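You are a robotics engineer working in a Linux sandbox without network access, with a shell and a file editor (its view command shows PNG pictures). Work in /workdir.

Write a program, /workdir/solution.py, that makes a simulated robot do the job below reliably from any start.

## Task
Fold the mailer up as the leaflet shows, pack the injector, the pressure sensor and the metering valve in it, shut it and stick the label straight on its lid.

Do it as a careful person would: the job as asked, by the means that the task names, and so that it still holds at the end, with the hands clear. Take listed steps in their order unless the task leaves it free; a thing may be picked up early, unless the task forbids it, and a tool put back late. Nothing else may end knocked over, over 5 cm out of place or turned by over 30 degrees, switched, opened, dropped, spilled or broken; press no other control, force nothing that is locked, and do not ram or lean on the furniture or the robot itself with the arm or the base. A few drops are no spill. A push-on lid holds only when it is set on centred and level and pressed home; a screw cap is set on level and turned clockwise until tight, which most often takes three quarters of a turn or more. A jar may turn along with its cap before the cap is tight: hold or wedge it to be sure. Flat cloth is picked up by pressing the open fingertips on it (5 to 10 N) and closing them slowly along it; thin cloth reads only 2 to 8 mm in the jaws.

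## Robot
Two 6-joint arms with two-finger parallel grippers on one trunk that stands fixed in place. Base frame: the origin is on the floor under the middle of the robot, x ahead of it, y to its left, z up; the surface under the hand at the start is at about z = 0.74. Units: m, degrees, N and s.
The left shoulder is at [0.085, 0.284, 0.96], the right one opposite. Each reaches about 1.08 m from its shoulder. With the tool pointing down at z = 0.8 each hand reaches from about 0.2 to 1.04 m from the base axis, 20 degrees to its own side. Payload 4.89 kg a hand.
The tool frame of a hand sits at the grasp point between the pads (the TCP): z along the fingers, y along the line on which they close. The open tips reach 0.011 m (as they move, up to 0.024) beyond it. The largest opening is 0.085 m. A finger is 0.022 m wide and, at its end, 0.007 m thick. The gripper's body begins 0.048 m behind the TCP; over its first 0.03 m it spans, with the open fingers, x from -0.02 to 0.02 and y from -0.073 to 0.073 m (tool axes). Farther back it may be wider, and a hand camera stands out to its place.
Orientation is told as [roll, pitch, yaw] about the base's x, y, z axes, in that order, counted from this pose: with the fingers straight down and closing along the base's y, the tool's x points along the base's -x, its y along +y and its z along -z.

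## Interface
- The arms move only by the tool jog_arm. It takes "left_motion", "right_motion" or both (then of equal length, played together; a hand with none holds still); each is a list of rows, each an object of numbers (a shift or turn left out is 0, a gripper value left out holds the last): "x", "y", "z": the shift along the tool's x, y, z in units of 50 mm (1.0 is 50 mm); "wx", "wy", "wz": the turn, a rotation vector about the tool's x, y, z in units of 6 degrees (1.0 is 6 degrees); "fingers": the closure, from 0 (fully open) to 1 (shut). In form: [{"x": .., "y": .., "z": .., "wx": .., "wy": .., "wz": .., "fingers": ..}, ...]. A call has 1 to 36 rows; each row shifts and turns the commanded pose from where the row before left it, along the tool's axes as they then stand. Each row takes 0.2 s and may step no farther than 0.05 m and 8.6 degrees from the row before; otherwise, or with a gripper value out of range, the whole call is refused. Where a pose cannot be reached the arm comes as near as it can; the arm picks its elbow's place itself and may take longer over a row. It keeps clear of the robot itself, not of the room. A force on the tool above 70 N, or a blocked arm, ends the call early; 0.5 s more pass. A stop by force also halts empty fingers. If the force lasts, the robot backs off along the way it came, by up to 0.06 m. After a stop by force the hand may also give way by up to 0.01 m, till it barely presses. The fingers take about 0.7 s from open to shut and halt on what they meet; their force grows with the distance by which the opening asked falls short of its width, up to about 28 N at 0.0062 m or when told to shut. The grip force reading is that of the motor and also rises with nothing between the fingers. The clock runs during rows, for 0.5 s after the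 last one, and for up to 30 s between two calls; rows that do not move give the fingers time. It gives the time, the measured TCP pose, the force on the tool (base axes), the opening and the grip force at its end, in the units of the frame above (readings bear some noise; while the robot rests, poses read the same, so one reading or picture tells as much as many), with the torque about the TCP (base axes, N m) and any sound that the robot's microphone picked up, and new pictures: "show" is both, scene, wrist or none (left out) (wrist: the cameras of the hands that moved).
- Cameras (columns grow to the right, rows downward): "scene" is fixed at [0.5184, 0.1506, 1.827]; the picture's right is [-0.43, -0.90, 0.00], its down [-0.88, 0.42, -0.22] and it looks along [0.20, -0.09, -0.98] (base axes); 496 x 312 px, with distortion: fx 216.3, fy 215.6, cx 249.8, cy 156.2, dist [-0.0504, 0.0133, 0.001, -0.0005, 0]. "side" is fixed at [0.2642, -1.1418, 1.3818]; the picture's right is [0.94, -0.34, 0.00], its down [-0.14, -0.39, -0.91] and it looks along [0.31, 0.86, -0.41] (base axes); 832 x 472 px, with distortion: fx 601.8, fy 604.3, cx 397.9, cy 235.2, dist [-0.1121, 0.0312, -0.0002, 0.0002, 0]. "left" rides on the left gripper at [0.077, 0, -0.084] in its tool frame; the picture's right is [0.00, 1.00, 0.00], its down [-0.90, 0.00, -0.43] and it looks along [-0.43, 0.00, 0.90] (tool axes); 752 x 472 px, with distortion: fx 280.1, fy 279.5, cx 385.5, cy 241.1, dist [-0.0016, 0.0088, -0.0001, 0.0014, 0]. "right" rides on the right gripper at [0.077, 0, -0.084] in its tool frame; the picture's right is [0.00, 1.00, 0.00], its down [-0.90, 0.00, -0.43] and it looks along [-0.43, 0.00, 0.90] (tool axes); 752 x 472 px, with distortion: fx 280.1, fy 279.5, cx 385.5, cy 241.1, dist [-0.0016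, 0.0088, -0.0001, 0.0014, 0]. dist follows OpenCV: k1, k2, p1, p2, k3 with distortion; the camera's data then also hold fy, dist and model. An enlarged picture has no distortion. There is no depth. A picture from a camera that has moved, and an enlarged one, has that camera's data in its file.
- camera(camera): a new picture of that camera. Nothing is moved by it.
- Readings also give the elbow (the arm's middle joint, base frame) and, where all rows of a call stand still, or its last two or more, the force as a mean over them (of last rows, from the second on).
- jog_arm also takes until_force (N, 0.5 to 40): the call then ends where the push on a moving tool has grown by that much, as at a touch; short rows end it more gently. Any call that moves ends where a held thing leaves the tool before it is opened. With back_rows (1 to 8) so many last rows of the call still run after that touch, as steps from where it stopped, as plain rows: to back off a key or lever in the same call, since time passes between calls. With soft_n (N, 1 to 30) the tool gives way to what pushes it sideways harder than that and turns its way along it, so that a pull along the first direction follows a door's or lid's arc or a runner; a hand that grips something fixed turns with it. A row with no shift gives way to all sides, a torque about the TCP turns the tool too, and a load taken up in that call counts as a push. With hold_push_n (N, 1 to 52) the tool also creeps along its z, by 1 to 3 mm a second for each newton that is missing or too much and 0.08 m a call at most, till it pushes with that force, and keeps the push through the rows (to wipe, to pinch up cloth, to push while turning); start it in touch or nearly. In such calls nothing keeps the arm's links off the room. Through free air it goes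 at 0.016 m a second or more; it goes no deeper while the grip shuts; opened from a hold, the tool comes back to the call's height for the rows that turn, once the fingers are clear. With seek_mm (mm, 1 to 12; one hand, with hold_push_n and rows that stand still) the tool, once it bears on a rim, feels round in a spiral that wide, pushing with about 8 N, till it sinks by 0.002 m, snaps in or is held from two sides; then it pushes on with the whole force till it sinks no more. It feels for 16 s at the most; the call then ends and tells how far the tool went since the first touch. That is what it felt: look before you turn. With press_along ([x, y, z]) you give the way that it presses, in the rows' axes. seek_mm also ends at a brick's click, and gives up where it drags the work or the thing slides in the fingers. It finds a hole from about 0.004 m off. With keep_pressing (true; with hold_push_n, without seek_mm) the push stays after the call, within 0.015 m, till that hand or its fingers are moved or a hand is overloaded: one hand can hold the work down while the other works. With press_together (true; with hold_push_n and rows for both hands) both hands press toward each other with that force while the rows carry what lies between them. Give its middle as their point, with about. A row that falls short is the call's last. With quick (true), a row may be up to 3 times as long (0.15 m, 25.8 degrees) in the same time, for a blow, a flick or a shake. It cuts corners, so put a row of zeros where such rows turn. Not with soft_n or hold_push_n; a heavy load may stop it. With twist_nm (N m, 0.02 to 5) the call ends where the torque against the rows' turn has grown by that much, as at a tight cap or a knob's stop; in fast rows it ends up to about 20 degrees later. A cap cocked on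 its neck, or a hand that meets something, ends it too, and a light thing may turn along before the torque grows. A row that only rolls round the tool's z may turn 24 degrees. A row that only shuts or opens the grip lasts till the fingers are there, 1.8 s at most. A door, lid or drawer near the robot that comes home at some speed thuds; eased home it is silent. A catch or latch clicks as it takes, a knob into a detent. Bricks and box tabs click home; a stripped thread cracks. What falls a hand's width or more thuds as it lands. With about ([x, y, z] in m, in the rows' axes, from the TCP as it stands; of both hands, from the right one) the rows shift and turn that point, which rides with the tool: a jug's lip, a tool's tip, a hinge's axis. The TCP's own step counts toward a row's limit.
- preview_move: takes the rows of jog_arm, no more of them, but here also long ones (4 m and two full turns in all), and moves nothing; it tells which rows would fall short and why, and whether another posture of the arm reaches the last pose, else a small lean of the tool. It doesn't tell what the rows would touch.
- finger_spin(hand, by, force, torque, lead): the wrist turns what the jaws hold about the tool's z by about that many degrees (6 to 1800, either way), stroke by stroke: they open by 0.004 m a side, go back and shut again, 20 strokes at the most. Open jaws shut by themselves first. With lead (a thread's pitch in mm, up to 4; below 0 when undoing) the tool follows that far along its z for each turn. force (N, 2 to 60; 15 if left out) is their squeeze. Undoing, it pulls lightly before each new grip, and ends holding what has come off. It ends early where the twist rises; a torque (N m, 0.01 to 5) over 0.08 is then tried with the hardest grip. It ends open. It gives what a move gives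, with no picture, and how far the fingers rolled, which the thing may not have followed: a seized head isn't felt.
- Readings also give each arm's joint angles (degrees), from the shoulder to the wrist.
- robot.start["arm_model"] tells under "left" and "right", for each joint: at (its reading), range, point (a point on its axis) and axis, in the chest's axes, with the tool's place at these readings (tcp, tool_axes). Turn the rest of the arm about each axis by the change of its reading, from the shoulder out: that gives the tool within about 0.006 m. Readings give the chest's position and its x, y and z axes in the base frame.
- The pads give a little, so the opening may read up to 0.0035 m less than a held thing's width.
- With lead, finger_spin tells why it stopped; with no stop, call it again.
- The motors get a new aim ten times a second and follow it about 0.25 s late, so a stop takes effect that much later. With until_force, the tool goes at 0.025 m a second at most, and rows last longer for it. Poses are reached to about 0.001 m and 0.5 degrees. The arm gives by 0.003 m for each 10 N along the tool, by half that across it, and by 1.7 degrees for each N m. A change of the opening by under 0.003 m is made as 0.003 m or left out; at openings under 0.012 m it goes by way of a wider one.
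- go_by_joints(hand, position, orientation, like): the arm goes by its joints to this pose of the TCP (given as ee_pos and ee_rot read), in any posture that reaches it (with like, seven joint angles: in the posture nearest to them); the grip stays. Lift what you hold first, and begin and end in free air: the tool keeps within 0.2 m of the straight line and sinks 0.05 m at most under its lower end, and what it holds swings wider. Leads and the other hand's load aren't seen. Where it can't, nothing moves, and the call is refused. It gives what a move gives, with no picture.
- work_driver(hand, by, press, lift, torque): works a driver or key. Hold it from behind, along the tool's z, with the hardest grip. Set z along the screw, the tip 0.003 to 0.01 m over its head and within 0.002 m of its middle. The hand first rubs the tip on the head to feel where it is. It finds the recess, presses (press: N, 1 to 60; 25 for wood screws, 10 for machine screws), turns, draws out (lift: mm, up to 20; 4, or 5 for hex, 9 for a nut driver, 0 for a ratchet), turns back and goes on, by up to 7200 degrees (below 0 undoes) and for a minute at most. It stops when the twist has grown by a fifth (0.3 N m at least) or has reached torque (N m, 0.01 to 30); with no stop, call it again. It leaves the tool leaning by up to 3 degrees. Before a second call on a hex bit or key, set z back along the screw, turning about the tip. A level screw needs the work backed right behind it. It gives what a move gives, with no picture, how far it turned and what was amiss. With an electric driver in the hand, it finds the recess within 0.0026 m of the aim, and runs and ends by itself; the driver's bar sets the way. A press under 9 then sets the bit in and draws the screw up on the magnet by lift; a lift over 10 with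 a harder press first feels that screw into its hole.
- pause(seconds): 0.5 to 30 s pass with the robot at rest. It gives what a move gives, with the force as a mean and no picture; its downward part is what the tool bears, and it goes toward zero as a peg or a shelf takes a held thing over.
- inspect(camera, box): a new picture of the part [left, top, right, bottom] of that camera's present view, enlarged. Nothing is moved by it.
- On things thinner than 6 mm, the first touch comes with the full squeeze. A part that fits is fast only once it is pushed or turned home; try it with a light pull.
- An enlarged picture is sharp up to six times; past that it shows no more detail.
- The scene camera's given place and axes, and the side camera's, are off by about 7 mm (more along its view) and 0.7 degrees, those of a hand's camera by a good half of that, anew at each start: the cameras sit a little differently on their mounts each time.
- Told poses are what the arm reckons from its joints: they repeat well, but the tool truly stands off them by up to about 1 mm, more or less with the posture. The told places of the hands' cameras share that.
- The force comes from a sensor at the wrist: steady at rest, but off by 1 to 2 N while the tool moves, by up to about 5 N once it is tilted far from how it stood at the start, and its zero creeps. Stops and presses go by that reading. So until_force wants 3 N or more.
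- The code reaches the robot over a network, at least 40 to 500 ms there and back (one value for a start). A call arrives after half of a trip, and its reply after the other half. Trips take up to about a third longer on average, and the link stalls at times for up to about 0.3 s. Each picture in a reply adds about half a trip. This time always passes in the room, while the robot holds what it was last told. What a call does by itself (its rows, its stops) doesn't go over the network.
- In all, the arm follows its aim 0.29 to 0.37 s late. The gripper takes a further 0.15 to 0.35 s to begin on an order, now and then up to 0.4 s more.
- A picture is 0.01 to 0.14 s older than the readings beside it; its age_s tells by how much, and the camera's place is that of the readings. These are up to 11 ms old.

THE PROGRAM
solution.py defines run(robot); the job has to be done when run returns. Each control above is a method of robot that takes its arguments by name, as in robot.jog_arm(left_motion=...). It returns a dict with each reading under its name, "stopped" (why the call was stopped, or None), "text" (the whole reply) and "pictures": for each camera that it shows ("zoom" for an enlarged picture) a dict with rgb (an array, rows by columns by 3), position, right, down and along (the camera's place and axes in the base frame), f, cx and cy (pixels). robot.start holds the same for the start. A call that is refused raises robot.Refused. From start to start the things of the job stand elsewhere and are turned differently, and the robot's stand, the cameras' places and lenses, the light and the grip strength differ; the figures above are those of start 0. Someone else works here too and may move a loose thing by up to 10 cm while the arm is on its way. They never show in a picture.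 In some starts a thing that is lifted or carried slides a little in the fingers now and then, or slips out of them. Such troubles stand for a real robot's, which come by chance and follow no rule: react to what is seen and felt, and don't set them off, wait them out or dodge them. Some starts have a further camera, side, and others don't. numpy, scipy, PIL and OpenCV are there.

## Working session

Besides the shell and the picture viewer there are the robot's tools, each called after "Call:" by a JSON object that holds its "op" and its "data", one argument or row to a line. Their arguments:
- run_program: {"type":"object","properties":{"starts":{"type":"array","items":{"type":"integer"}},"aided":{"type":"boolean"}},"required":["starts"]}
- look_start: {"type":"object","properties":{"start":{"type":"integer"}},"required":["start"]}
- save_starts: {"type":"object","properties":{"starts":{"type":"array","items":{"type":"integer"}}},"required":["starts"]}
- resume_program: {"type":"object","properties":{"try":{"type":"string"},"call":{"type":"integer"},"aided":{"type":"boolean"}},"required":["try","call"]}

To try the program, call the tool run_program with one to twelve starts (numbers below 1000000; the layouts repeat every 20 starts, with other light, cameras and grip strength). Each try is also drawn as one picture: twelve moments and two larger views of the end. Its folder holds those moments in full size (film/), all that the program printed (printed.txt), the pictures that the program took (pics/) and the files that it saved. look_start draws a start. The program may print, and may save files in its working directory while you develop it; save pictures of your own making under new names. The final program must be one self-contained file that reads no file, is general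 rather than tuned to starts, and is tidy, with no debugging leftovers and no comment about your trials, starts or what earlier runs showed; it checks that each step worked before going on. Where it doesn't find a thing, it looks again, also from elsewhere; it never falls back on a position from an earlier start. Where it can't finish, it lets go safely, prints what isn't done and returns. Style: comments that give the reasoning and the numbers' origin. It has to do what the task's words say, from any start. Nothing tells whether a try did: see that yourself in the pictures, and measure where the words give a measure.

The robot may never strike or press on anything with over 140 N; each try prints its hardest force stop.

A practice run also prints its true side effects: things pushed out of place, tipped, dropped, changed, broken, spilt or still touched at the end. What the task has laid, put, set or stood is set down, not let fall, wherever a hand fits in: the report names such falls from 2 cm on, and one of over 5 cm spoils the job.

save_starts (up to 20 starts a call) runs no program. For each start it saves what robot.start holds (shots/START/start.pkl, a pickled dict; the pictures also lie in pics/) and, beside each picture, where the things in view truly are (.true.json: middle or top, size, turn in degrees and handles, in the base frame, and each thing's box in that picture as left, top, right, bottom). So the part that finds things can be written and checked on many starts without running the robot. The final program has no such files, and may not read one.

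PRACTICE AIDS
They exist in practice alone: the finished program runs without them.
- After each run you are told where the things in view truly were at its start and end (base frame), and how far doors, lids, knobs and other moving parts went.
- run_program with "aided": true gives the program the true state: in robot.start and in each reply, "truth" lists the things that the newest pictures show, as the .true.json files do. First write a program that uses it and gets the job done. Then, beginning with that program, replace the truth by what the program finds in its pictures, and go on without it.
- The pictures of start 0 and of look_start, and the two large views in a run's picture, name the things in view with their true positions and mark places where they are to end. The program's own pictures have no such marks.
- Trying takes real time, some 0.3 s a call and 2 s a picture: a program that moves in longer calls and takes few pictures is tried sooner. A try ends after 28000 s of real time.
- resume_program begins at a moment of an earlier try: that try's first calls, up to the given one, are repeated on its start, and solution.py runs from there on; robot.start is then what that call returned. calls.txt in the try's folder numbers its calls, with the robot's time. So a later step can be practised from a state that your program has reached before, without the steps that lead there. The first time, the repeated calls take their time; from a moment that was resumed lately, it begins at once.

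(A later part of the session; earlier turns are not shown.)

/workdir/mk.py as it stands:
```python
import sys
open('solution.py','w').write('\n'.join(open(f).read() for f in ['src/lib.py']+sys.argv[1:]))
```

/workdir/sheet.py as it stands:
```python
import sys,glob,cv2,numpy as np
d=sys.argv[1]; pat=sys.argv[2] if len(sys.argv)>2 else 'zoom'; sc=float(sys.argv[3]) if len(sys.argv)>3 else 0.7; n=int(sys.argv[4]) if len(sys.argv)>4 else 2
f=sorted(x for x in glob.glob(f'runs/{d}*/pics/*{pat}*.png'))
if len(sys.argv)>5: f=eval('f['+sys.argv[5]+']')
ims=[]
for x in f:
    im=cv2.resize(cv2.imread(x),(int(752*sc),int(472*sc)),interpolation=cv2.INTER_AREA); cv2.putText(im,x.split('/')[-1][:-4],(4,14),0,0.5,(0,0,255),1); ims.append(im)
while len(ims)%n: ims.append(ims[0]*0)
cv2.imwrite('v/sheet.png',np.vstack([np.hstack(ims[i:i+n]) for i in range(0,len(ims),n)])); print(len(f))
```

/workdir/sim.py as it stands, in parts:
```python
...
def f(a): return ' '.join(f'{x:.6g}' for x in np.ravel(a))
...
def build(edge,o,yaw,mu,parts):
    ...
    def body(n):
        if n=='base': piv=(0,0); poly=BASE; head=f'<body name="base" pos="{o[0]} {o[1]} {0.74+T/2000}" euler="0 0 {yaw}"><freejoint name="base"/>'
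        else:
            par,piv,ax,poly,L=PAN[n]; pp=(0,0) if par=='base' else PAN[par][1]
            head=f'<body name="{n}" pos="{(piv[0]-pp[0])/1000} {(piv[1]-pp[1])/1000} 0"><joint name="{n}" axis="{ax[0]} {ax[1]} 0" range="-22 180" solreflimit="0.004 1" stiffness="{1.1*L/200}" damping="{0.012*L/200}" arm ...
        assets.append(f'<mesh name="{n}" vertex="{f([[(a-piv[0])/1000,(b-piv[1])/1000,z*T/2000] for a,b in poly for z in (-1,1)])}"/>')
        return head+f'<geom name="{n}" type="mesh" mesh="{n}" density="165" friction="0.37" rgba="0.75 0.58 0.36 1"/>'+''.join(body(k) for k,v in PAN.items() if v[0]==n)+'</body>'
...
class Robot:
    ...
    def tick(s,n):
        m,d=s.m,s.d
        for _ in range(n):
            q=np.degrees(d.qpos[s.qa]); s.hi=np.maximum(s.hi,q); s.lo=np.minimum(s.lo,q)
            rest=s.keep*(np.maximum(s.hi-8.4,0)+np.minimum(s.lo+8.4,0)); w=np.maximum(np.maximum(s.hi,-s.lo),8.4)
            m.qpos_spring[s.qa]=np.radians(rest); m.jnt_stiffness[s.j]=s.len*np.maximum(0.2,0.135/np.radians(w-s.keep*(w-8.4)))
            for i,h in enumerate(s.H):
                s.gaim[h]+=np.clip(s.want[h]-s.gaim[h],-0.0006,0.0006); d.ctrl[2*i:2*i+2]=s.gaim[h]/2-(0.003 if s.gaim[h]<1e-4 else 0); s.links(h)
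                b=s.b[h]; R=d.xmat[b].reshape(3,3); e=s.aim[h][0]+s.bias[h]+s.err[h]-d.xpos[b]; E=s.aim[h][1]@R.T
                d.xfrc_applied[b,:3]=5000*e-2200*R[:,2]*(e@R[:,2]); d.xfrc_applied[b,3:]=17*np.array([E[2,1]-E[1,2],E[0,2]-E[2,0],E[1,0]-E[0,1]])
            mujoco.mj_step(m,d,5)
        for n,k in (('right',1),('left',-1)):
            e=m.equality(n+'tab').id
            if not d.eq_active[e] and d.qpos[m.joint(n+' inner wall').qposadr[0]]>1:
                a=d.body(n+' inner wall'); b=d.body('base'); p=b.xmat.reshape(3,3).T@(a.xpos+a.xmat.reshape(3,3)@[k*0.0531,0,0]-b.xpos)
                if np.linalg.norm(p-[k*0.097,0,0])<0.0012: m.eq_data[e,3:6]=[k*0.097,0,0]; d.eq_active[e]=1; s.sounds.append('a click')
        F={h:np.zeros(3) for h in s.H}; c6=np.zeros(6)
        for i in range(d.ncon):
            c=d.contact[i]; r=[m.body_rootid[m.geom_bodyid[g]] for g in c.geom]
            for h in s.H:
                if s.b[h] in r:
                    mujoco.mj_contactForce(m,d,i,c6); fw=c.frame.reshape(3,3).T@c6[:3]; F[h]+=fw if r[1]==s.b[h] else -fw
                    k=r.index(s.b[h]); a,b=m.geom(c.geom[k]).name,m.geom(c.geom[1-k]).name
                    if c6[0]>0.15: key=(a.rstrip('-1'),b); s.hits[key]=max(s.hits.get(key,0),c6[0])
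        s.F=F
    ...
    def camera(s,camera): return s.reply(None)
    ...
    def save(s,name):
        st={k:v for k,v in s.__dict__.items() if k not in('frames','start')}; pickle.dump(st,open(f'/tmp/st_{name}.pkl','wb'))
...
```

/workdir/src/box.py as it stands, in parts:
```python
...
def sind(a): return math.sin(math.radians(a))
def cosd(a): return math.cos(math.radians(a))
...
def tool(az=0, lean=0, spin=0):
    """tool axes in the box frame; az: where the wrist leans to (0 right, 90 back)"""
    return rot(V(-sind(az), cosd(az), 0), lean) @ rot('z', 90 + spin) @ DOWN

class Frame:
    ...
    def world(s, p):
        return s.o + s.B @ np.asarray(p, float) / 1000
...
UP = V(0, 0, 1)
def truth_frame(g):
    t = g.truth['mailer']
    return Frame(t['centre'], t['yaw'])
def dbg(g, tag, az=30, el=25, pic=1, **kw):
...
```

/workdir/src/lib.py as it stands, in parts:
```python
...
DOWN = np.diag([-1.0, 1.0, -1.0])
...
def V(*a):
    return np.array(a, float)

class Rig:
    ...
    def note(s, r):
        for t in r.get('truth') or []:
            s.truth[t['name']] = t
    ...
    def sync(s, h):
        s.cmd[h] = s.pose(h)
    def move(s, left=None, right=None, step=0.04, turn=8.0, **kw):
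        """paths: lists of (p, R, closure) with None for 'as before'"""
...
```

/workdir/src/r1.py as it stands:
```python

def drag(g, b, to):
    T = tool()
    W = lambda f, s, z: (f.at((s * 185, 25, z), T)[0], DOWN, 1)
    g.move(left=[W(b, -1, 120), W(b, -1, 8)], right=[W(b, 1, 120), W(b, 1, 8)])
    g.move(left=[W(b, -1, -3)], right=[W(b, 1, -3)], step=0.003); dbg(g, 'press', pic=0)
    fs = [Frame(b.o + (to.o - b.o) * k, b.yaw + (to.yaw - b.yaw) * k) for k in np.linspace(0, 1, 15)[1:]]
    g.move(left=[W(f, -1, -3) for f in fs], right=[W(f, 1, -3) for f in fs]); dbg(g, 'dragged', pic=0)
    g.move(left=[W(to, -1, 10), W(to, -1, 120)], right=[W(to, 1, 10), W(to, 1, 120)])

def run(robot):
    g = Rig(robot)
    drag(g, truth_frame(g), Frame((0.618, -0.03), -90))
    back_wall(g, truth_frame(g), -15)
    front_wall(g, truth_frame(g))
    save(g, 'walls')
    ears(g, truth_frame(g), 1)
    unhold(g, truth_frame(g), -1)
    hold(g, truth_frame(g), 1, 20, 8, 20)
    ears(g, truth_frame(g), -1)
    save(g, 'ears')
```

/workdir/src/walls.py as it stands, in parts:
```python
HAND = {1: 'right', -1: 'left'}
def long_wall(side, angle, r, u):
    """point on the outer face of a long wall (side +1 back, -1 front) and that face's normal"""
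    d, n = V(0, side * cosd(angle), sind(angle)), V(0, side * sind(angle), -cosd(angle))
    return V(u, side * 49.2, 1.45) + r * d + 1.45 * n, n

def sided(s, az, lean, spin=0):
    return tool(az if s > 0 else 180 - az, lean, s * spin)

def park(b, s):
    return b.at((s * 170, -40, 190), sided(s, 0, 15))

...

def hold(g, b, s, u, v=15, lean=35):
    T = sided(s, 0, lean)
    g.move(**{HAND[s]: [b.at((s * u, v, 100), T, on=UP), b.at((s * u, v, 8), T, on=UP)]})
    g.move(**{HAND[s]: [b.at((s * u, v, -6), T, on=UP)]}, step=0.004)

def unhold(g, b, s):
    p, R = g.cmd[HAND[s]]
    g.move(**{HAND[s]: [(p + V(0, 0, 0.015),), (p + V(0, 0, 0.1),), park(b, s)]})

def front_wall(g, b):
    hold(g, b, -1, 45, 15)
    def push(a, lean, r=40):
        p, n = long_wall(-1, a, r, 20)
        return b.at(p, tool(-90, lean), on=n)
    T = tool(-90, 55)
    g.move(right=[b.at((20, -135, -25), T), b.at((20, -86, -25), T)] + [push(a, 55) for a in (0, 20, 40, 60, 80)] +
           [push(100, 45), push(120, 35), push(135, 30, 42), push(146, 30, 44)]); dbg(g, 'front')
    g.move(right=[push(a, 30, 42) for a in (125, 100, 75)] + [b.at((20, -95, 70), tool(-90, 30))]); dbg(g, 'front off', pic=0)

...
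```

View /workdir/v/sheet.png

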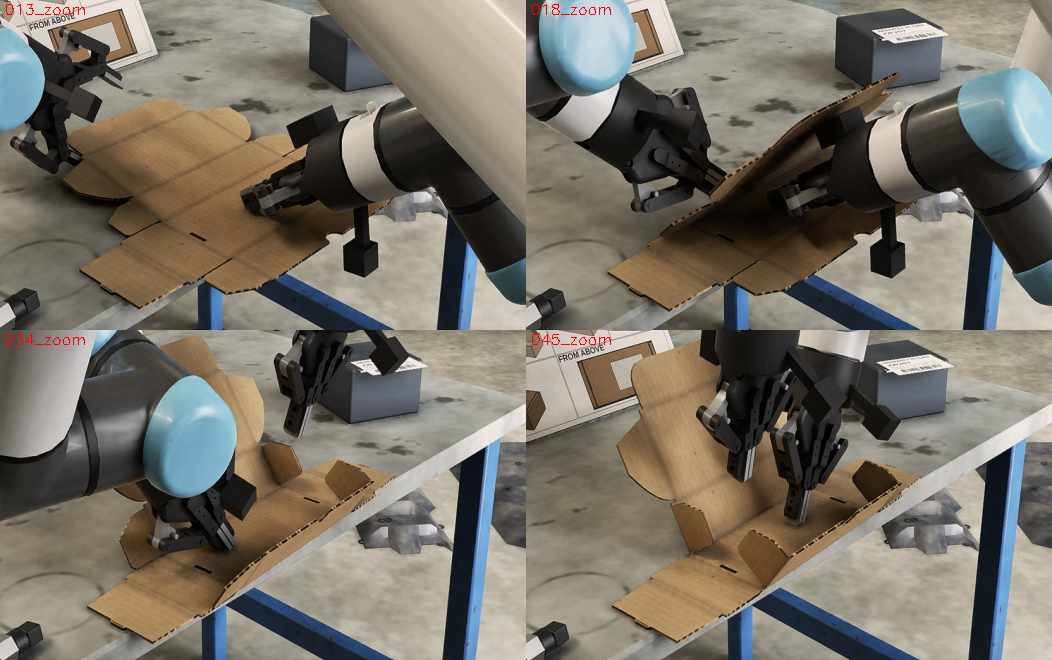

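```bash
cd /workdir && python3 - <<'E'
s=open('sim.py').read()
s=s.replace('frictionloss="{0.004*L/200}"','frictionloss="{0.028*L/200}" solreffriction="0.003 1" solimpfriction="0.99 0.999 0.001"')
s=s.replace("m.qpos_spring[s.qa]=np.radians(rest); m.jnt_stiffness[s.j]=s.len*np.maximum(0.2,0.135/np.radians(w-s.keep*(w-8.4)))",
"kk=np.maximum(0.2,0.135/np.radians(w-s.keep*(w-8.4))); m.jnt_stiffness[s.j]=s.len*kk; m.qpos_spring[s.qa]=np.radians(rest)-np.clip(rest/10,-1,1)*0.028/kk")
open('sim.py','w').write(s)
E
cat > src/roll.py <<'E'

def flap_point(s, outer, bend, rho, v=0):
    """point on the outside face of the inner end wall, and that face's normal"""
    d = lambda a: V(s * cosd(a), 0, sind(a))
    n = -d(outer + bend + 90)
    return V(s * 103.6, v, 1.45) + 53.1 * d(outer) + 6.6 * d(outer + bend / 2) + rho * d(outer + bend) + 1.45 * n, n

def roll(g, b, s, edge):
    h = HAND[s]
    view = dict(az=10 * s, el=15, at=(s * 100, 0, 50), span=0.3)
    def at(outer, bend, rho, v, az, lean, gap=0):
        p, n = flap_point(s, outer, bend, rho, v)
        return b.at(p, sided(s, az, lean), gap, on=n, finger=V(-s, 0, 0) if gap else None)
    T = sided(s, -90, 50)
    u = s * 192
    g.move(**{h: [b.at((u, -120, 110), T), b.at((u, -100, -20), T), b.at((u, edge - 14, -20), T), b.at((u, edge - 14, 12), T)]}); dbg(g, 'under', **view)
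    g.move(**{h: [at(25, 0, 30, -22, -90, 50), at(45, 0, 30, -22, -80, 50), at(65, 0, 32, -20, -60, 48), at(85, 0, 36, -10, -30, 40), at(95, 10, 38, 0, 0, 32)]}); dbg(g, 'up', **view)
    G = 44
    g.move(**{h: [at(98, 25, 38, 0, 0, 25), at(98, 40, 38, 0, 0, 20)]}); dbg(g, 'bent', **view)
    g.move(**{h: [at(98, 40, 38, 0, 0, 20, G), (), (), ()]}); dbg(g, 'opened', **view)
    g.move(**{h: [at(96, 60, 38, 0, 0, 15, G), at(94, 80, 38, 0, 0, 10, G), at(93, 100, 38, 0, 0, 5, G), at(92, 115, 38, 0, 0, 0, G)]}); dbg(g, 'over', **view)
    def jaws(gap, z, outer=106):
        return b.at((s * (outer - gap / 2), 0, z), tool(), gap)
    g.move(**{h: [jaws(G, 33, 108)]}); dbg(g, 'down', **view)
    for gap, z in ((34, 27), (24, 22), (14, 20)):
        g.move(**{h: [jaws(gap, z), (), ()]}); dbg(g, f'gap {gap}', **view)
    g.move(**{h: [jaws(0, 20, 100.3), (), ()]}); dbg(g, 'pinch', **view)
E
cat > src/r2.py <<'E'

def run(robot):
    g = Rig(robot)
    b = truth_frame(g)
    unhold(g, b, 1) if 0 else None
    p, R = g.cmd['right']
    g.move(left=[park(b, -1)], right=[(p + V(0, 0, 0.015),), (p + V(0, 0, 0.1),), park(b, 1)])
    hold(g, b, -1, 20, 8, 20)
    b = truth_frame(g)
    roll(g, b, 1, (EDGE - b.o[0]) * 1000)
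    save(g, 'pinch')
EDGE = 0.603
E
python3 mk.py src/box.py src/walls.py src/r1.py && python3 sim.py - "edge=0.603,o=(0.715,-0.007),yaw=-85,quiet=True" | cut -c1-150 | tail -8;  python3 mk.py src/box.py src/walls.py src/roll.py src/r2.py && python3 sim.py ears
```

```text
[front off] t=36 fw=72 bw=66 (0.624 -0.029 -87.8 t0) L F[0, -1, 27] e8 g-2 R F[0, 0, 0] e0 g-2
[front ear] t=40 fw=62 bw=66 rfe=172 (0.623 -0.029 -88.3 t0) L F[-1, 0, 26] e8 g-2 R F[2, 0, 2] e1 g-2
[back ear] t=46 fw=62 bw=55 rfe=89 rbe=172 (0.623 -0.029 -88.2 t0) L F[-1, -2, 27] e8 g-2 R F[-1, 0, 2] e1 g-2
[ears done] t=47 fw=62 bw=56 rfe=89 rbe=90 (0.623 -0.029 -88.1 t0) L F[0, 0, 27] e8 g-2 R F[0, 0, 0] e0 g-2
[front ear] t=56 fw=61 bw=63 rfe=88 rbe=89 lfe=173 (0.623 -0.030 -88.0 t0) L F[1, 0, 1] e1 g-2 R F[-1, 0, 25] e8 g-2
[back ear] t=62 fw=62 bw=56 rfe=88 rbe=88 lfe=90 lbe=171 (0.623 -0.030 -88.1 t0) L F[-1, 0, 2] e1 g-2 R F[0, 0, 24] e8 g-2
[ears done] t=63 fw=62 bw=57 rfe=87 rbe=88 lfe=90 lbe=90 (0.623 -0.030 -88.1 t0) L F[0, 0, 0] e0 g-2 R F[0, 0, 23] e8 g-2
sim 63 s in 6 s
[under] t=73 fw=63 bw=66 rfe=87 rbe=87 row=17 rwt=3 riw=2 lfe=88 lbe=88 (0.623 -0.030 -88.2 t0) L F[0, 0, 24] e8 g-2 R F[-1, -1, -1] e8 g-2
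       Rpad>base 10.9, Lpad>base 13.6, Rpad>riw 1.9, Rfollower>riw 1.9
[up] t=76 fw=63 bw=66 rfe=93 rbe=93 row=92 rwt=14 riw=8 lfe=88 lbe=88 (0.624 -0.030 -87.1 t0) L F[0, -1, 25] e8 g-2 R F[0, -1, 1] e8 g-2
       Lpad>base 19.0, Rfollower>riw 3.8, Rknuckle>riw 1.9, Rpad>riw 2.2
[bent] t=77 fw=63 bw=66 rfe=97 rbe=97 row=93 rwt=40 riw=15 lfe=88 lbe=88 (0.624 -0.030 -87.1 t0) L F[0, 0, 25] e8 g-2 R F[-1, -1, 1] e8 g-2
       Lpad>base 13.5, Rpad>riw 2.1
[opened] t=78 fw=63 bw=66 rfe=94 rbe=94 row=92 rwt=43 riw=14 lfe=88 lbe=88 (0.624 -0.030 -87.2 t0) L F[-2, 1, 19] e8 g-2 R F[0, -1, 1] e8 g44
       Lpad>base 13.1, Rpad>riw 2.3
[over] t=79 fw=63 bw=66 rfe=88 rbe=89 row=88 rwt=75 riw=49 lfe=88 lbe=88 (0.624 -0.030 -87.2 t0) L F[0, 0, 25] e8 g-2 R F[0, 0, 2] e8 g44
       Lpad>base 12.9, Rpad>riw 2.6, Rpad>row 0.6
[down] t=80 fw=63 bw=66 rfe=89 rbe=90 row=88 rwt=78 riw=56 lfe=88 lbe=88 (0.624 -0.030 -87.3 t0) L F[-1, 0, 20] e8 g-2 R F[-2, -2, 0] e8 g44
       Lpad>base 13.3, Rpad>riw 2.1, Rpad>row 3.5
[gap 34] t=81 fw=63 bw=66 rfe=92 rbe=93 row=90 rwt=76 riw=70 lfe=88 lbe=87 (0.623 -0.030 -87.6 t0) L F[-1, -2, 25] e8 g-2 R F[-1, -1, 2] e7 g34
       Lpad>base 13.3, Rpad>row 7.6, Rpad>riw 2.3
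[gap 24] t=82 fw=63 bw=65 rfe=91 rbe=91 row=90 rwt=76 riw=84 lfe=88 lbe=87 (0.623 -0.030 -87.9 t0) L F[-3, 2, 16] e8 g-2 R F[2, -2, 0] e8 g25
       Lpad>base 13.7, Rpad>row 11.1, Rpad>riw 2.6
[gap 14] t=83 fw=63 bw=65 rfe=90 rbe=90 row=89 rwt=76 riw=97 lfe=88 lbe=87 (0.623 -0.029 -88.2 t0) L F[-1, 0, 25] e8 g-2 R F[-1, 0, 2] e8 g15
       Lpad>base 13.9, Rpad>row 10.8, Rpad>riw 2.9
[pinch] t=84 fw=63 bw=65 rfe=90 rbe=90 row=90 rwt=69 riw=111 lfe=87 lbe=87 (0.623 -0.029 -88.3 t0) L F[-1, 2, 24] e8 g-2 R F[-1, -3, 3] e7 g8
       Lpad>base 12.9, Rpad>row 15.9, Rpad>riw 13.1
sim 84 s in 3 s
```

View /workdir/v/sim.png

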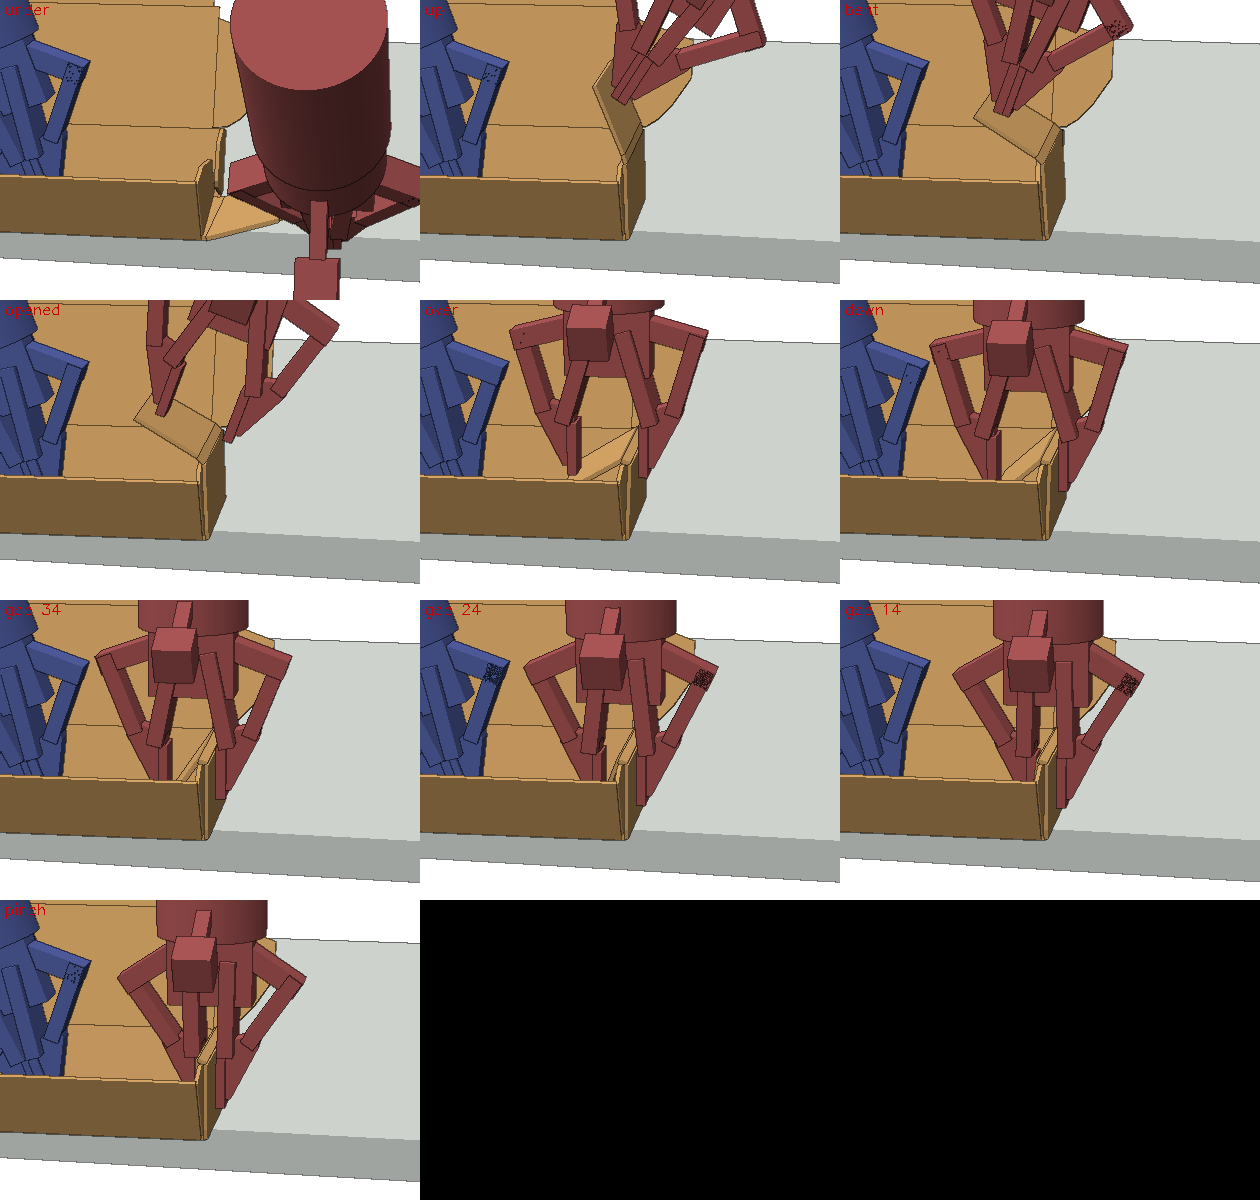

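```bash
cd /workdir && sed -i 's/b.at((s \* u, v, -6), T, on=UP)/b.at((s * u, v, -10), T, on=UP)/' src/walls.py && cat > src/r2.py <<'E'

def run(robot):
    g = Rig(robot)
    g.note(robot.camera(camera='side'))
    b = truth_frame(g)
    def push(side, a, r, u, T):
        p, n = long_wall(side, a, r, u)
        return b.at(p, T, on=n)
    TB, TF = tool(160, 50, 4), tool(-150, 35)
    g.move(left=[b.at((-180, 0, 100), TB), push(1, 45, 45, -190, TB), push(1, 45, 42, -85, TB), push(1, 70, 42, -85, TB), push(1, 88, 42, -85, TB)]); dbg(g, 'bw up', pic=0)
    g.move(left=[push(1, 50, 42, -85, TB), push(1, 50, 50, -190, TB), b.at((-180, -100, 110), TF), push(-1, 40, 44, -80, TF), push(-1, 70, 42, -80, TF), push(-1, 88, 42, -80, TF)]); dbg(g, 'fw up', pic=0)
    g.move(left=[push(-1, 50, 42, -80, TF), b.at((-120, -100, 110), TF), park(b, -1)]); dbg(g, 'let go', pic=0)
    p, R = g.cmd['right']
    p = p + V(EDGE + 0.008 - b.o[0], 0, 0)
    g.move(right=[(p,)], step=0.005)
    g.move(right=[(p + V(0, 0, 0.02),), (p + V(0, 0, 0.1),), park(b, 1), ()]); g.sync('right'); dbg(g, 'dragged', pic=0)
    b = truth_frame(g)
    hold(g, b, -1, 35, 12, 25)
    b = truth_frame(g)
    roll(g, b, 1, (EDGE - b.o[0]) * 1000)
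    save(g, 'pinch')
EDGE = 0.603
E
sed -i "s/dbg(g, 'up', \*\*view)/dbg(g, 'up', pic=2, **view)/; s/dbg(g, 'over', \*\*view)/dbg(g, 'over', pic=2, **view)/; s/dbg(g, 'pinch', \*\*view)/dbg(g, 'pinch', pic=2, **view)/" src/roll.py
python3 mk.py src/box.py src/walls.py src/roll.py src/r2.py && python3 sim.py ears | cut -c1-200 | head -14
```

```text
[bw up] t=67 fw=62 bw=82 rfe=87 rbe=88 lfe=89 lbe=89 llw=3 (0.621 -0.030 -86.8 t0) L F[0, 0, 0] e0 g-2 R F[0, -2, 6] e1 g-2
       Rpad>base 21.2, Lknuckle>llw 1.5, Lpad>bw 5.1, Rextra>lid 2.0
[fw up] t=70 fw=91 bw=67 rfe=87 rbe=88 lfe=89 lbe=89 (0.622 -0.030 -87.2 t0) L F[-2, -1, 1] e0 g-2 R F[0, 0, 24] e0 g-2
       Rpad>base 18.0, Lpad>fw 3.0
[let go] t=72 fw=72 bw=67 rfe=87 rbe=88 lfe=89 lbe=88 (0.622 -0.030 -87.2 t0) L F[0, 0, 0] e0 g-2 R F[0, 0, 24] e0 g-2
       Rpad>base 14.7, Lpad>fw 1.0
[dragged] t=76 fw=70 bw=68 rfe=86 rbe=87 lfe=88 lbe=88 (0.612 -0.030 -87.2 t0) L F[0, 0, 0] e0 g-2 R F[0, 0, 0] e0 g-2
       Rpad>base 24.4
[under] t=83 fw=68 bw=68 rfe=86 rbe=87 row=28 rwt=3 lfe=88 lbe=72 (0.614 -0.030 -86.2 t0) L F[6, 3, 23] e12 g-2 R F[0, 0, 0] e0 g-2
       Lcoupler>lbe 3.2, Lpad>base 24.9, Rfollower>riw 3.4, Rpad>table 35.0, Rknuckle>riw 1.9
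[up] t=86 fw=67 bw=69 rfe=91 rbe=91 row=91 rwt=10 riw=7 lfe=87 lbe=72 (0.614 -0.030 -86.2 t0) L F[0, -2, 40] e12 g-2 R F[0, -1, 1] e1 g-2
       Lpad>base 28.8, Lcoupler>lbe 4.3, Rfollower>riw 2.6, Rpad>riw 2.0
[bent] t=87 fw=67 bw=68 rfe=92 rbe=92 row=91 rwt=34 riw=16 lfe=87 lbe=72 (0.614 -0.029 -86.2 t0) L F[-1, -3, 40] e12 g-2 R F[0, -1, 2] e1 g-2
       Lpad>base 21.7, Lcoupler>lbe 1.4, Rpad>riw 2.0
```

```bash
cd /workdir && python3 - <<'E'
s=open('src/roll.py').read()
s=s.replace("    u = s * 192\n","    u = s * 192\n    edge = (edge - b.world((u, 0, 0))[0]) * 1000 / b.B[0, 1]\n")
s=s.replace("edge - 14","edge - 12")
open('src/roll.py','w').write(s)
s=open('src/r2.py').read()
s=s.replace("(EDGE - b.o[0]) * 1000","EDGE").replace("hold(g, b, -1, 35, 12, 25)","hold(g, b, -1, 20, 14, 18)").replace("EDGE + 0.008","EDGE - 0.002")
open('src/r2.py','w').write(s)
E
python3 mk.py src/box.py src/walls.py src/roll.py src/r2.py && python3 sim.py ears | cut -c1-200 | tail -n +7
```

```text
[dragged] t=76 fw=70 bw=64 rfe=86 rbe=87 lfe=88 lbe=88 (0.603 -0.030 -87.9 t0) L F[0, 0, 0] e0 g-2 R F[0, 0, 0] e0 g-2
       Rpad>base 24.3
[under] t=83 fw=68 bw=68 rfe=86 rbe=87 row=28 rwt=2 lfe=88 lbe=87 (0.606 -0.030 -85.9 t0) L F[4, 1, 30] e12 g-2 R F[-2, 0, -1] e0 g-2
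       Lpad>base 29.7, Rpad>riw 2.6, Rknuckle>riw 2.6, Rfollower>riw 5.4
[up] t=86 fw=67 bw=67 rfe=91 rbe=91 row=91 rwt=11 riw=7 lfe=87 lbe=87 (0.606 -0.030 -85.6 t0) L F[0, -1, 37] e12 g-2 R F[0, -1, 0] e0 g-2
       Lpad>base 28.5, Rfollower>riw 3.9, Rpad>riw 1.8
[bent] t=87 fw=67 bw=67 rfe=92 rbe=92 row=91 rwt=34 riw=16 lfe=87 lbe=87 (0.606 -0.030 -85.6 t0) L F[0, 0, 36] e12 g-2 R F[0, -1, 2] e1 g-2
       Lpad>base 21.0, Rpad>riw 2.0
[opened] t=88 fw=67 bw=67 rfe=92 rbe=92 row=91 rwt=35 riw=16 lfe=87 lbe=87 (0.606 -0.030 -85.6 t0) L F[-1, -1, 36] e12 g-2 R F[-1, -1, 1] e1 g44
       Lpad>base 20.3, Rpad>riw 1.9
[over] t=90 fw=67 bw=67 rfe=88 rbe=90 row=87 rwt=77 riw=36 lfe=87 lbe=87 (0.606 -0.030 -85.7 t0) L F[-4, 4, 16] e12 g-2 R F[3, -3, 3] e1 g44
       Lpad>base 20.8, Rpad>riw 2.6, Rpad>row 12.7
[down] t=90 fw=66 bw=68 rfe=88 rbe=89 row=87 rwt=77 riw=49 lfe=87 lbe=86 (0.605 -0.030 -86.0 t0) L F[-2, -1, 36] e12 g-2 R F[-1, 0, 2] e1 g44
       Lpad>base 20.0, Rpad>row 3.4, Rpad>riw 2.4
[gap 34] t=92 fw=66 bw=67 rfe=91 rbe=92 row=89 rwt=75 riw=65 lfe=87 lbe=86 (0.605 -0.030 -86.4 t0) L F[-2, -1, 36] e12 g-2 R F[-2, 0, 2] e1 g34
       Lpad>base 21.5, Rpad>row 5.8, Rpad>riw 2.8
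[gap 24] t=93 fw=66 bw=67 rfe=89 rbe=89 row=89 rwt=75 riw=82 lfe=87 lbe=86 (0.604 -0.030 -86.9 t0) L F[-3, -1, 36] e12 g-2 R F[-2, 0, 2] e1 g25
       Lpad>base 31.9, Rpad>row 8.3, Rpad>riw 3.0
[gap 14] t=94 fw=66 bw=66 rfe=89 rbe=89 row=89 rwt=75 riw=97 lfe=87 lbe=86 (0.604 -0.030 -87.2 t0) L F[-2, -2, 37] e12 g-2 R F[-1, 1, 2] e0 g15
       Lpad>base 22.7, Rpad>row 8.5, Rpad>riw 4.1
[pinch] t=95 fw=65 bw=66 rfe=89 rbe=89 row=90 rwt=66 riw=115 lfe=86 lbe=86 (0.603 -0.029 -87.6 t0) L F[-1, 0, 36] e12 g-2 R F[-3, 11, 4] e1 g8
       Lpad>base 19.3, Rpad>row 29.0, Rpad>riw 23.5
sim 95 s in 4 s
```

Call:
{"op": "resume_program", "data": {
  "try": "016_start14",
  "call": 33,
  "aided": true
}}

```text
start 14: the program ran to its end; ended at 121 s after 22 calls; force stops 0; side effects: wp box is still touched; wp box right side is still touched; wp box right inner is still touched; picture: runs/017_start14/film.png
truly, at the start (base frame, m): mailer middle [0.715, -0.007, 0.741], turned -85.0 degrees; injector middle [0.649, 0.325, 0.75], turned -84.0 degrees; mailer inside top [0.719, -0.007, 0.743], turned -85.0 degrees; pressure sensor middle [0.802, 0.307, 0.752], turned -74.0 degrees; metering valve middle [0.89, 0.216, 0.751], turned -115.0 degrees; label middle [0.722, -0.403, 0.816], turned -114.0 degrees; mailer right front ear middle [0.651, -0.134, 0.741], turned to -0.0 degrees (shut 90.0, open 0.0); mailer right inner wall middle [0.73, -0.195, 0.741], turned to 0.0 degrees (shut 90.0, open 0.0); mailer right wall top middle [0.728, -0.167, 0.741], turned to 0.0 degrees (shut 90.0, open 0.0); mailer right outer wall middle [0.725, -0.137, 0.741], turned to -0.0 degrees (shut 90.0, open 0.0); mailer front wall middle [0.64, -0.013, 0.741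], turned to 0.0 degrees (shut 90.0, open 0.0); mailer right back ear middle [0.798, -0.122, 0.741], turned to 0.0 degrees (shut 90.0, open 0.0); label feeder middle [0.77, -0.424, 0.777], turned -114.0 degrees; mailer left inner wall middle [0.7, 0.181, 0.741], turned to 0.0 degrees (shut 90.0, open 0.0); mailer left wall top middle [0.702, 0.152, 0.741], turned to -0.0 degrees (shut 90.0, open 0.0); mailer left outer wall middle [0.704, 0.122, 0.741], turned to -0.0 degrees (shut 90.0, open 0.0)
truly, at the end (base frame, m): mailer middle [0.625, -0.039, 0.742], turned -83.0 degrees; injector middle [0.649, 0.325, 0.75], turned -84.0 degrees; mailer inside top [0.629, -0.039, 0.743], turned -83.0 degrees; pressure sensor middle [0.802, 0.307, 0.752], turned -74.0 degrees; metering valve middle [0.89, 0.216, 0.751], turned -115.0 degrees; label middle [0.722, -0.403, 0.816], turned -114.0 degrees; mailer right front ear middle [0.594, -0.143, 0.774], turned to 89.0 degrees (shut 90.0, open 0.0); mailer right wall top middle [0.636, -0.14, 0.797], turned to 36.9 degrees (shut 90.0, open 0.0); mailer right inner wall middle [0.635, -0.126, 0.777], turned to 115.6 degrees (shut 90.0, open 0.0); mailer right outer wall middle [0.636, -0.142, 0.768], turned to 89.3 degrees (shut 90.0, open 0.0); mailer back wall middle [0.688, -0.032, 0.764], turned to 56.6 degrees (shut 90.0, open 0.0); mailer front wall middle [0.563, -0.046, 0.765], turned to 61.4 degrees (shut 90.0, open 0.0); mailer right back ear middle [0.681, -0.133, 0.774], turned to 89.3 degrees (shut 90.0, open 0.0); mailer left back ear middle [0.658, 0.067, 0.774], turned to 86.5 degrees (shut 90.0, open 0.0); mailer left front ear middle [0.571, 0.056, 0.774], turned to 88.9 degrees (shut 90.0, open 0.0);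 mailer left outer wall middle [0.61, 0.09, 0.742], turned to 0.2 degrees (shut 90.0, open 0.0)
truly, parts that move: mailer right front ear turns from 90 (shut) to 0 (open) degrees: -0 at the start, -2 to 172 on the way, 89 at the end; mailer right inner wall turns from 90 (shut) to 0 (open) degrees: 0 at the start, 0 to 116.3 on the way, 115.6 at the end; mailer right wall top turns from 90 (shut) to 0 (open) degrees: 0 at the start, -0.1 to 48.5 on the way, 36.9 at the end; mailer right outer wall turns from 90 (shut) to 0 (open) degrees: -0 at the start, -0 to 102.7 on the way, 89.3 at the end; mailer front wall turns from 90 (shut) to 0 (open) degrees: 0 at the start, -0.7 to 135.8 on the way, 61.4 at the end; mailer right back ear turns from 90 (shut) to 0 (open) degrees: 0 at the start, -1.1 to 172 on the way, 89.3 at the end; mailer left inner wall turns from 90 (shut) to 0 (open) degrees: 0 at the start, 0 to 0.1 on the way, 0 at the end; mailer left wall top turns from 90 (shut) to 0 (open) degrees: -0 at the start, -0.1 to -0 on the way, -0.1 at the end
[bw up] t=82 lbe=98 llw=52 bw=64 fw=54 rbe=92 rfe=89 lfe=89 (0.638 -0.039 -96.0 t0) L F[1, 2, 1] e1 g0 R F[1, -7, 15] e3 g0
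[fw up] t=86 bw=57 lfe=89 fw=67 rbe=92 rfe=89 lbe=87 (0.638 -0.039 -96.0 t0) L F[-2, -2, -1] e1 g0 R F[-1, -6, 16] e2 g0
[let go] t=89 bw=57 fw=67 rbe=92 rfe=89 lbe=87 lfe=89 (0.638 -0.039 -96.0 t0) L F[0, -1, 1] e1 g0 R F[0, -5, 16] e2 g0
[dragged] t=94 rbe=92 lfe=89 rfe=89 llw=23 lbe=87 (0.609 -0.036 -96.0 t0) L F[0, -1, 1] e2 g0 R F[0, 1, 0] e0 g0
[under] t=103 riw=4 rwt=5 bw=57 row=27 fw=67 lbe=87 rfe=89 lfe=89 (0.616 -0.037 -91.0 t0) L F[2, 4, 24] e11 g0 R F[-2, 1, -1] e1 g0
[up] t=106 riw=7 bw=57 rwt=8 fw=67 lbe=86 rfe=106 lfe=89 row=96 (0.624 -0.039 -83.0 t0) L F[6, 1, 22] e11 g0 R F[0, -1, 0] e1 g0
[bent] t=108 riw=13 bw=57 rwt=24 fw=65 rfe=126 lbe=86 lfe=89 row=102 rbe=113 (0.624 -0.039 -83.0 t0) L F[7, 0, 20] e11 g0 R F[0, -1, 1] e0 g0
[opened] t=110 riw=12 rwt=24 bw=57 rfe=127 fw=64 row=103 lbe=86 lfe=89 rbe=116 (0.624 -0.039 -83.0 t0) L F[6, 1, 21] e11 g0 R F[0, -1, 0] e1 g44
[over] t=111 rwt=48 rfe=120 riw=52 row=102 bw=57 fw=62 lbe=86 rbe=114 lfe=89 (0.624 -0.039 -83.0 t0) L F[7, 0, 21] e11 g0 R F[-1, 3, 6] e3 g45
[down] t=114 rfe=120 rwt=38 riw=68 row=102 bw=57 fw=62 lbe=86 rbe=112 lfe=89 (0.624 -0.039 -83.0 t0) L F[7, 0, 20] e11 g0 R F[-1, 7, 18] e9 g48
   >> ['stopped in row 3 (right hand): the held thing left the tool; the commanded pose is now the measured one']
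[gap 34] t=115 rwt=30 rfe=118 riw=78 row=101 bw=57 fw=62 lbe=86 rbe=111 lfe=89 (0.624 -0.039 -83.0 t0) L F[-1, 1, 6] e12 g0 R F[-3, 0, 6] e0 g39
[gap 24] t=117 rfe=115 rwt=21 riw=91 row=101 bw=56 fw=62 lbe=86 rbe=109 lfe=89 (0.624 -0.039 -83.0 t0) L F[1, 0, 4] e12 g0 R F[-7, 11, 45] e20 g38
[gap 14] t=119 rfe=106 rwt=13 riw=106 row=97 bw=56 fw=61 lbe=86 rbe=102 lfe=89 (0.625 -0.039 -83.0 t0) L F[1, 0, 4] e12 g0 R F[-4, 13, 47] e22 g35
[pinch] t=120 rfe=89 rwt=35 riw=116 row=89 bw=56 fw=61 rbe=89 lbe=86 lfe=89 (0.625 -0.039 -83.0 t0) L F[0, 0, 5] e12 g0 R F[5, -5, 25] e11 g28
```

```bash
cd /workdir && python3 sheet.py 017 zoom 0.7 3; cat runs/017_start14/calls.txt | tail -23 | tr '\n' ';'
```

```text
4
33 77.8 s inspect;34 78.0 s camera;35 81.9 s jog_arm;36 86.0 s jog_arm;37 89.1 s jog_arm;38 91.3 s jog_arm;39 94.0 s jog_arm;40 97.4 s jog_arm;41 99.2 s jog_arm;42 103.1 s jog_arm;43 106.3 s jog_arm;44 106.5 s camera;45 106.7 s inspect;46 108.1 s jog_arm;47 109.7 s jog_arm;48 111.4 s jog_arm;49 111.6 s inspect;50 113.6 s jog_arm;51 115.3 s jog_arm;52 116.7 s jog_arm;53 118.9 s jog_arm;54 120.4 s jog_arm;55 120.5 s inspect;
```

View /workdir/v/sheet.png

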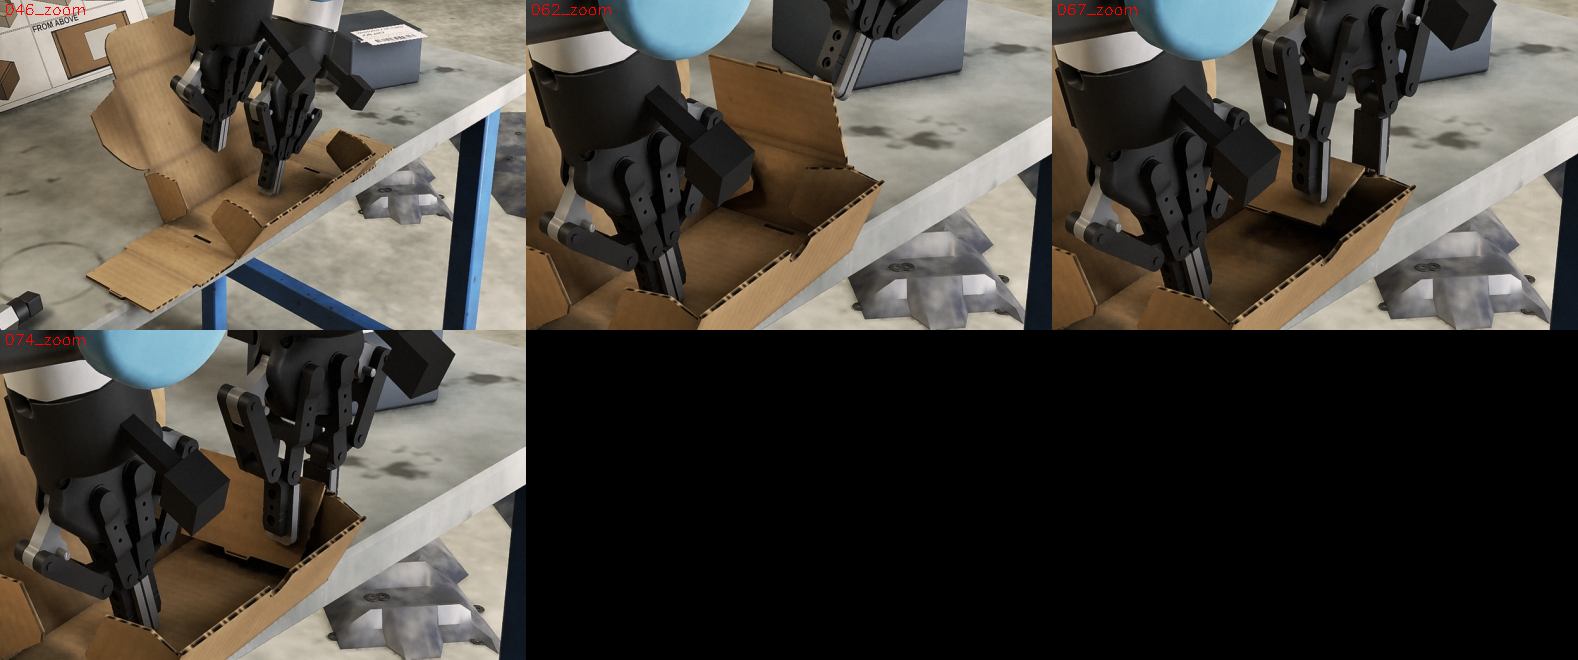

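```bash
cd /workdir
python3 - <<'E'
s=open('src/walls.py').read()
a=s.index('def hold'); b=s.index('def front_wall')
s=s[:a]+'''def hold(g, b, s, u, v=18, lean=10, force=40):
    T, h = tool(-90, lean), HAND[s]
    g.move(**{h: [b.at((s * u, v, 110), T, 85, on=UP), b.at((s * u, v, 8), T, 85, on=UP)]})
    g.move(**{h: [b.at((s * u, v, -4), T, 85, on=UP)]}, step=0.004)
    g.move(**{h: [()] * 5}, hold_push_n=force, press_along=(g.cmd[h][1].T @ -UP).tolist(), keep_pressing=True)

def unhold(g, b, s):
    h = HAND[s]
    g.sync(h)
    p, R = g.cmd[h]
    g.move(**{h: [(p + V(0, 0, 0.025),), ()]}, step=0.01)
    g.sync(h)
    g.move(**{h: [(p + V(0, 0, 0.11),), park(b, s)]})

def drag(g, b, to):
    T = tool()
    W = lambda f, s, z: (f.at((s * 185, 25, z), T)[0], DOWN, 1)
    g.move(left=[W(b, -1, 120), W(b, -1, 8)], right=[W(b, 1, 120), W(b, 1, 8)])
    g.move(left=[W(b, -1, -3)], right=[W(b, 1, -3)], step=0.003)
    n = max(2, int(np.linalg.norm(to.o - b.o) / 0.006), int(abs(to.yaw - b.yaw) / 2))
    fs = [Frame(b.o + (to.o - b.o) * k, b.yaw + (to.yaw - b.yaw) * k) for k in np.linspace(0, 1, n + 1)[1:]]
    g.move(left=[W(f, -1, -3) for f in fs], right=[W(f, 1, -3) for f in fs]); dbg(g, 'dragged', pic=0)
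    g.move(left=[W(to, -1, 10), W(to, -1, 120)], right=[W(to, 1, 10), W(to, 1, 120)])

'''+s[b:]
open('src/walls.py','w').write(s)
s=open('src/roll.py').read()
s=s.replace("T = sided(s, -90, 50)","T = sided(s, -90, 58)")
s=s.replace("b.at((u, edge - 12, 12), T)]})","b.at((u, edge - 12, 0), T), b.at((u - s * 2, edge - 14, 20), T)]})")
s=s.replace("[at(25, 0, 30, -22, -90, 50), at(45, 0, 30, -22, -80, 50), at(65, 0, 32, -20, -60, 48), at(85, 0, 36, -10, -30, 40), at(95, 10, 38, 0, 0, 32)]",
 "[at(35, 0, 30, -26, -80, 58), at(50, 0, 30, -28, -60, 56), at(65, 0, 32, -26, -40, 50), at(80, 0, 36, -14, -20, 42), at(95, 10, 38, 0, 0, 32)]")
s=s.replace("    G = 44\n","    G = 44\n    b = truth_frame(g)\n")
open('src/roll.py','w').write(s)
E
cat > src/r2.py <<'E'

def run(robot):
    g = Rig(robot)
    g.note(robot.camera(camera='scene'))
    b = truth_frame(g)
    g.move(left=[park(b, -1)])
    unhold(g, b, 1)
    drag(g, b, Frame((EDGE + 0.002, b.o[1]), -91))
    b = truth_frame(g)
    g.move(right=[park(b, 1)])
    hold(g, b, -1, 100); dbg(g, 'held', pic=0)
    b = truth_frame(g)
    roll(g, b, 1, EDGE)
    save(g, 'pinch')
EDGE = 0.603
E
python3 mk.py src/box.py src/walls.py src/roll.py src/r2.py && python3 sim.py ears | cut -c1-200
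```

```text
[dragged] t=72 fw=63 bw=58 rfe=87 rbe=88 lfe=89 lbe=88 (0.607 -0.030 -91.0 t0) L F[2, 1, 12] e5 g-2 R F[2, 0, 14] e5 g-2
       Rpad>base 13.3, Rpad>riw 4.5, Lpad>liw 4.4
[held] t=79 fw=64 bw=68 rfe=86 rbe=87 lfe=88 lbe=88 (0.606 -0.030 -91.1 t0) L F[1, 0, 40] e6 g85 R F[0, 0, 0] e0 g-2
       Rpad>riw 1.1, Lpad>liw 1.0, Lpad>base 18.5, Lpad>low 20.5
   >> stopped in row 10 (left hand): the force on the tool passed its limit
[under] t=81 fw=64 bw=65 rfe=86 rbe=87 lfe=88 lbe=87 (0.607 -0.030 -90.9 t0) L F[7, 0, 52] e6 g85 R F[0, 0, 0] e0 g-2
       Lpad>base 23.9, Lpad>low 33.8
   >> stopped in row 3 (left hand): the force on the tool passed its limit
[up] t=82 fw=64 bw=66 rfe=86 rbe=87 lfe=88 lbe=87 lwt=2 (0.608 -0.030 -91.0 t0) L F[7, 0, 61] e6 g85 R F[0, 0, 0] e0 g-2
       Lpad>base 26.0, Lpad>low 37.4
   >> stopped in row 1 (left hand): the force on the tool passed its limit
[bent] t=83 fw=64 bw=66 rfe=86 rbe=87 lfe=88 lbe=87 lwt=2 (0.608 -0.031 -91.1 t0) L F[11, 0, 34] e6 g85 R F[0, 0, 0] e0 g-2
       Lpad>base 24.4, Lpad>low 36.3
[opened] t=85 fw=64 bw=68 rfe=86 rbe=86 lfe=87 lbe=87 (0.608 -0.031 -91.1 t0) L F[0, -2, 31] e6 g85 R F[0, 0, 0] e0 g44
       Lpad>base 21.0, Lpad>low 32.9
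[over] t=86 fw=64 bw=68 rfe=86 rbe=86 lfe=87 lbe=87 (0.608 -0.031 -91.1 t0) L F[8, 0, 30] e6 g85 R F[0, 0, 0] e0 g44
       Lpad>base 20.4, Lpad>low 20.5
[down] t=87 fw=64 bw=68 rfe=86 rbe=86 lfe=87 lbe=87 (0.608 -0.031 -91.0 t0) L F[2, 1, 42] e6 g85 R F[0, 0, 0] e0 g44
       Lpad>base 18.3, Lpad>low 20.8
[gap 34] t=88 fw=64 bw=68 rfe=86 rbe=86 lfe=87 lbe=87 (0.608 -0.031 -90.9 t0) L F[1, 0, 45] e6 g85 R F[0, 0, 0] e0 g34
       Lpad>base 19.5, Lpad>low 21.0
   >> stopped in row 4 (left hand): the force on the tool passed its limit
[gap 24] t=90 fw=64 bw=66 rfe=85 rbe=86 lfe=87 lbe=87 (0.609 -0.031 -90.9 t0) L F[4, 0, 50] e6 g85 R F[0, 0, 0] e0 g24
       Lpad>base 25.6, Lpad>low 30.6
   >> stopped in row 3 (left hand): the force on the tool passed its limit
[gap 14] t=90 fw=64 bw=66 rfe=85 rbe=86 lfe=87 lbe=86 (0.609 -0.031 -91.0 t0) L F[-2, 0, 8] e5 g85 R F[0, 0, 0] e0 g14
       Lpad>base 24.6, Lpad>low 34.9
[pinch] t=92 fw=63 bw=68 rfe=90 rbe=86 lfe=87 lbe=86 (0.609 -0.031 -91.0 t0) L F[2, 0, 44] e6 g85 R F[0, 0, 0] e0 g-2
       Lpad>base 18.0, Lpad>low 25.7, Rpad>rfe 1.3
sim 92 s in 4 s
```

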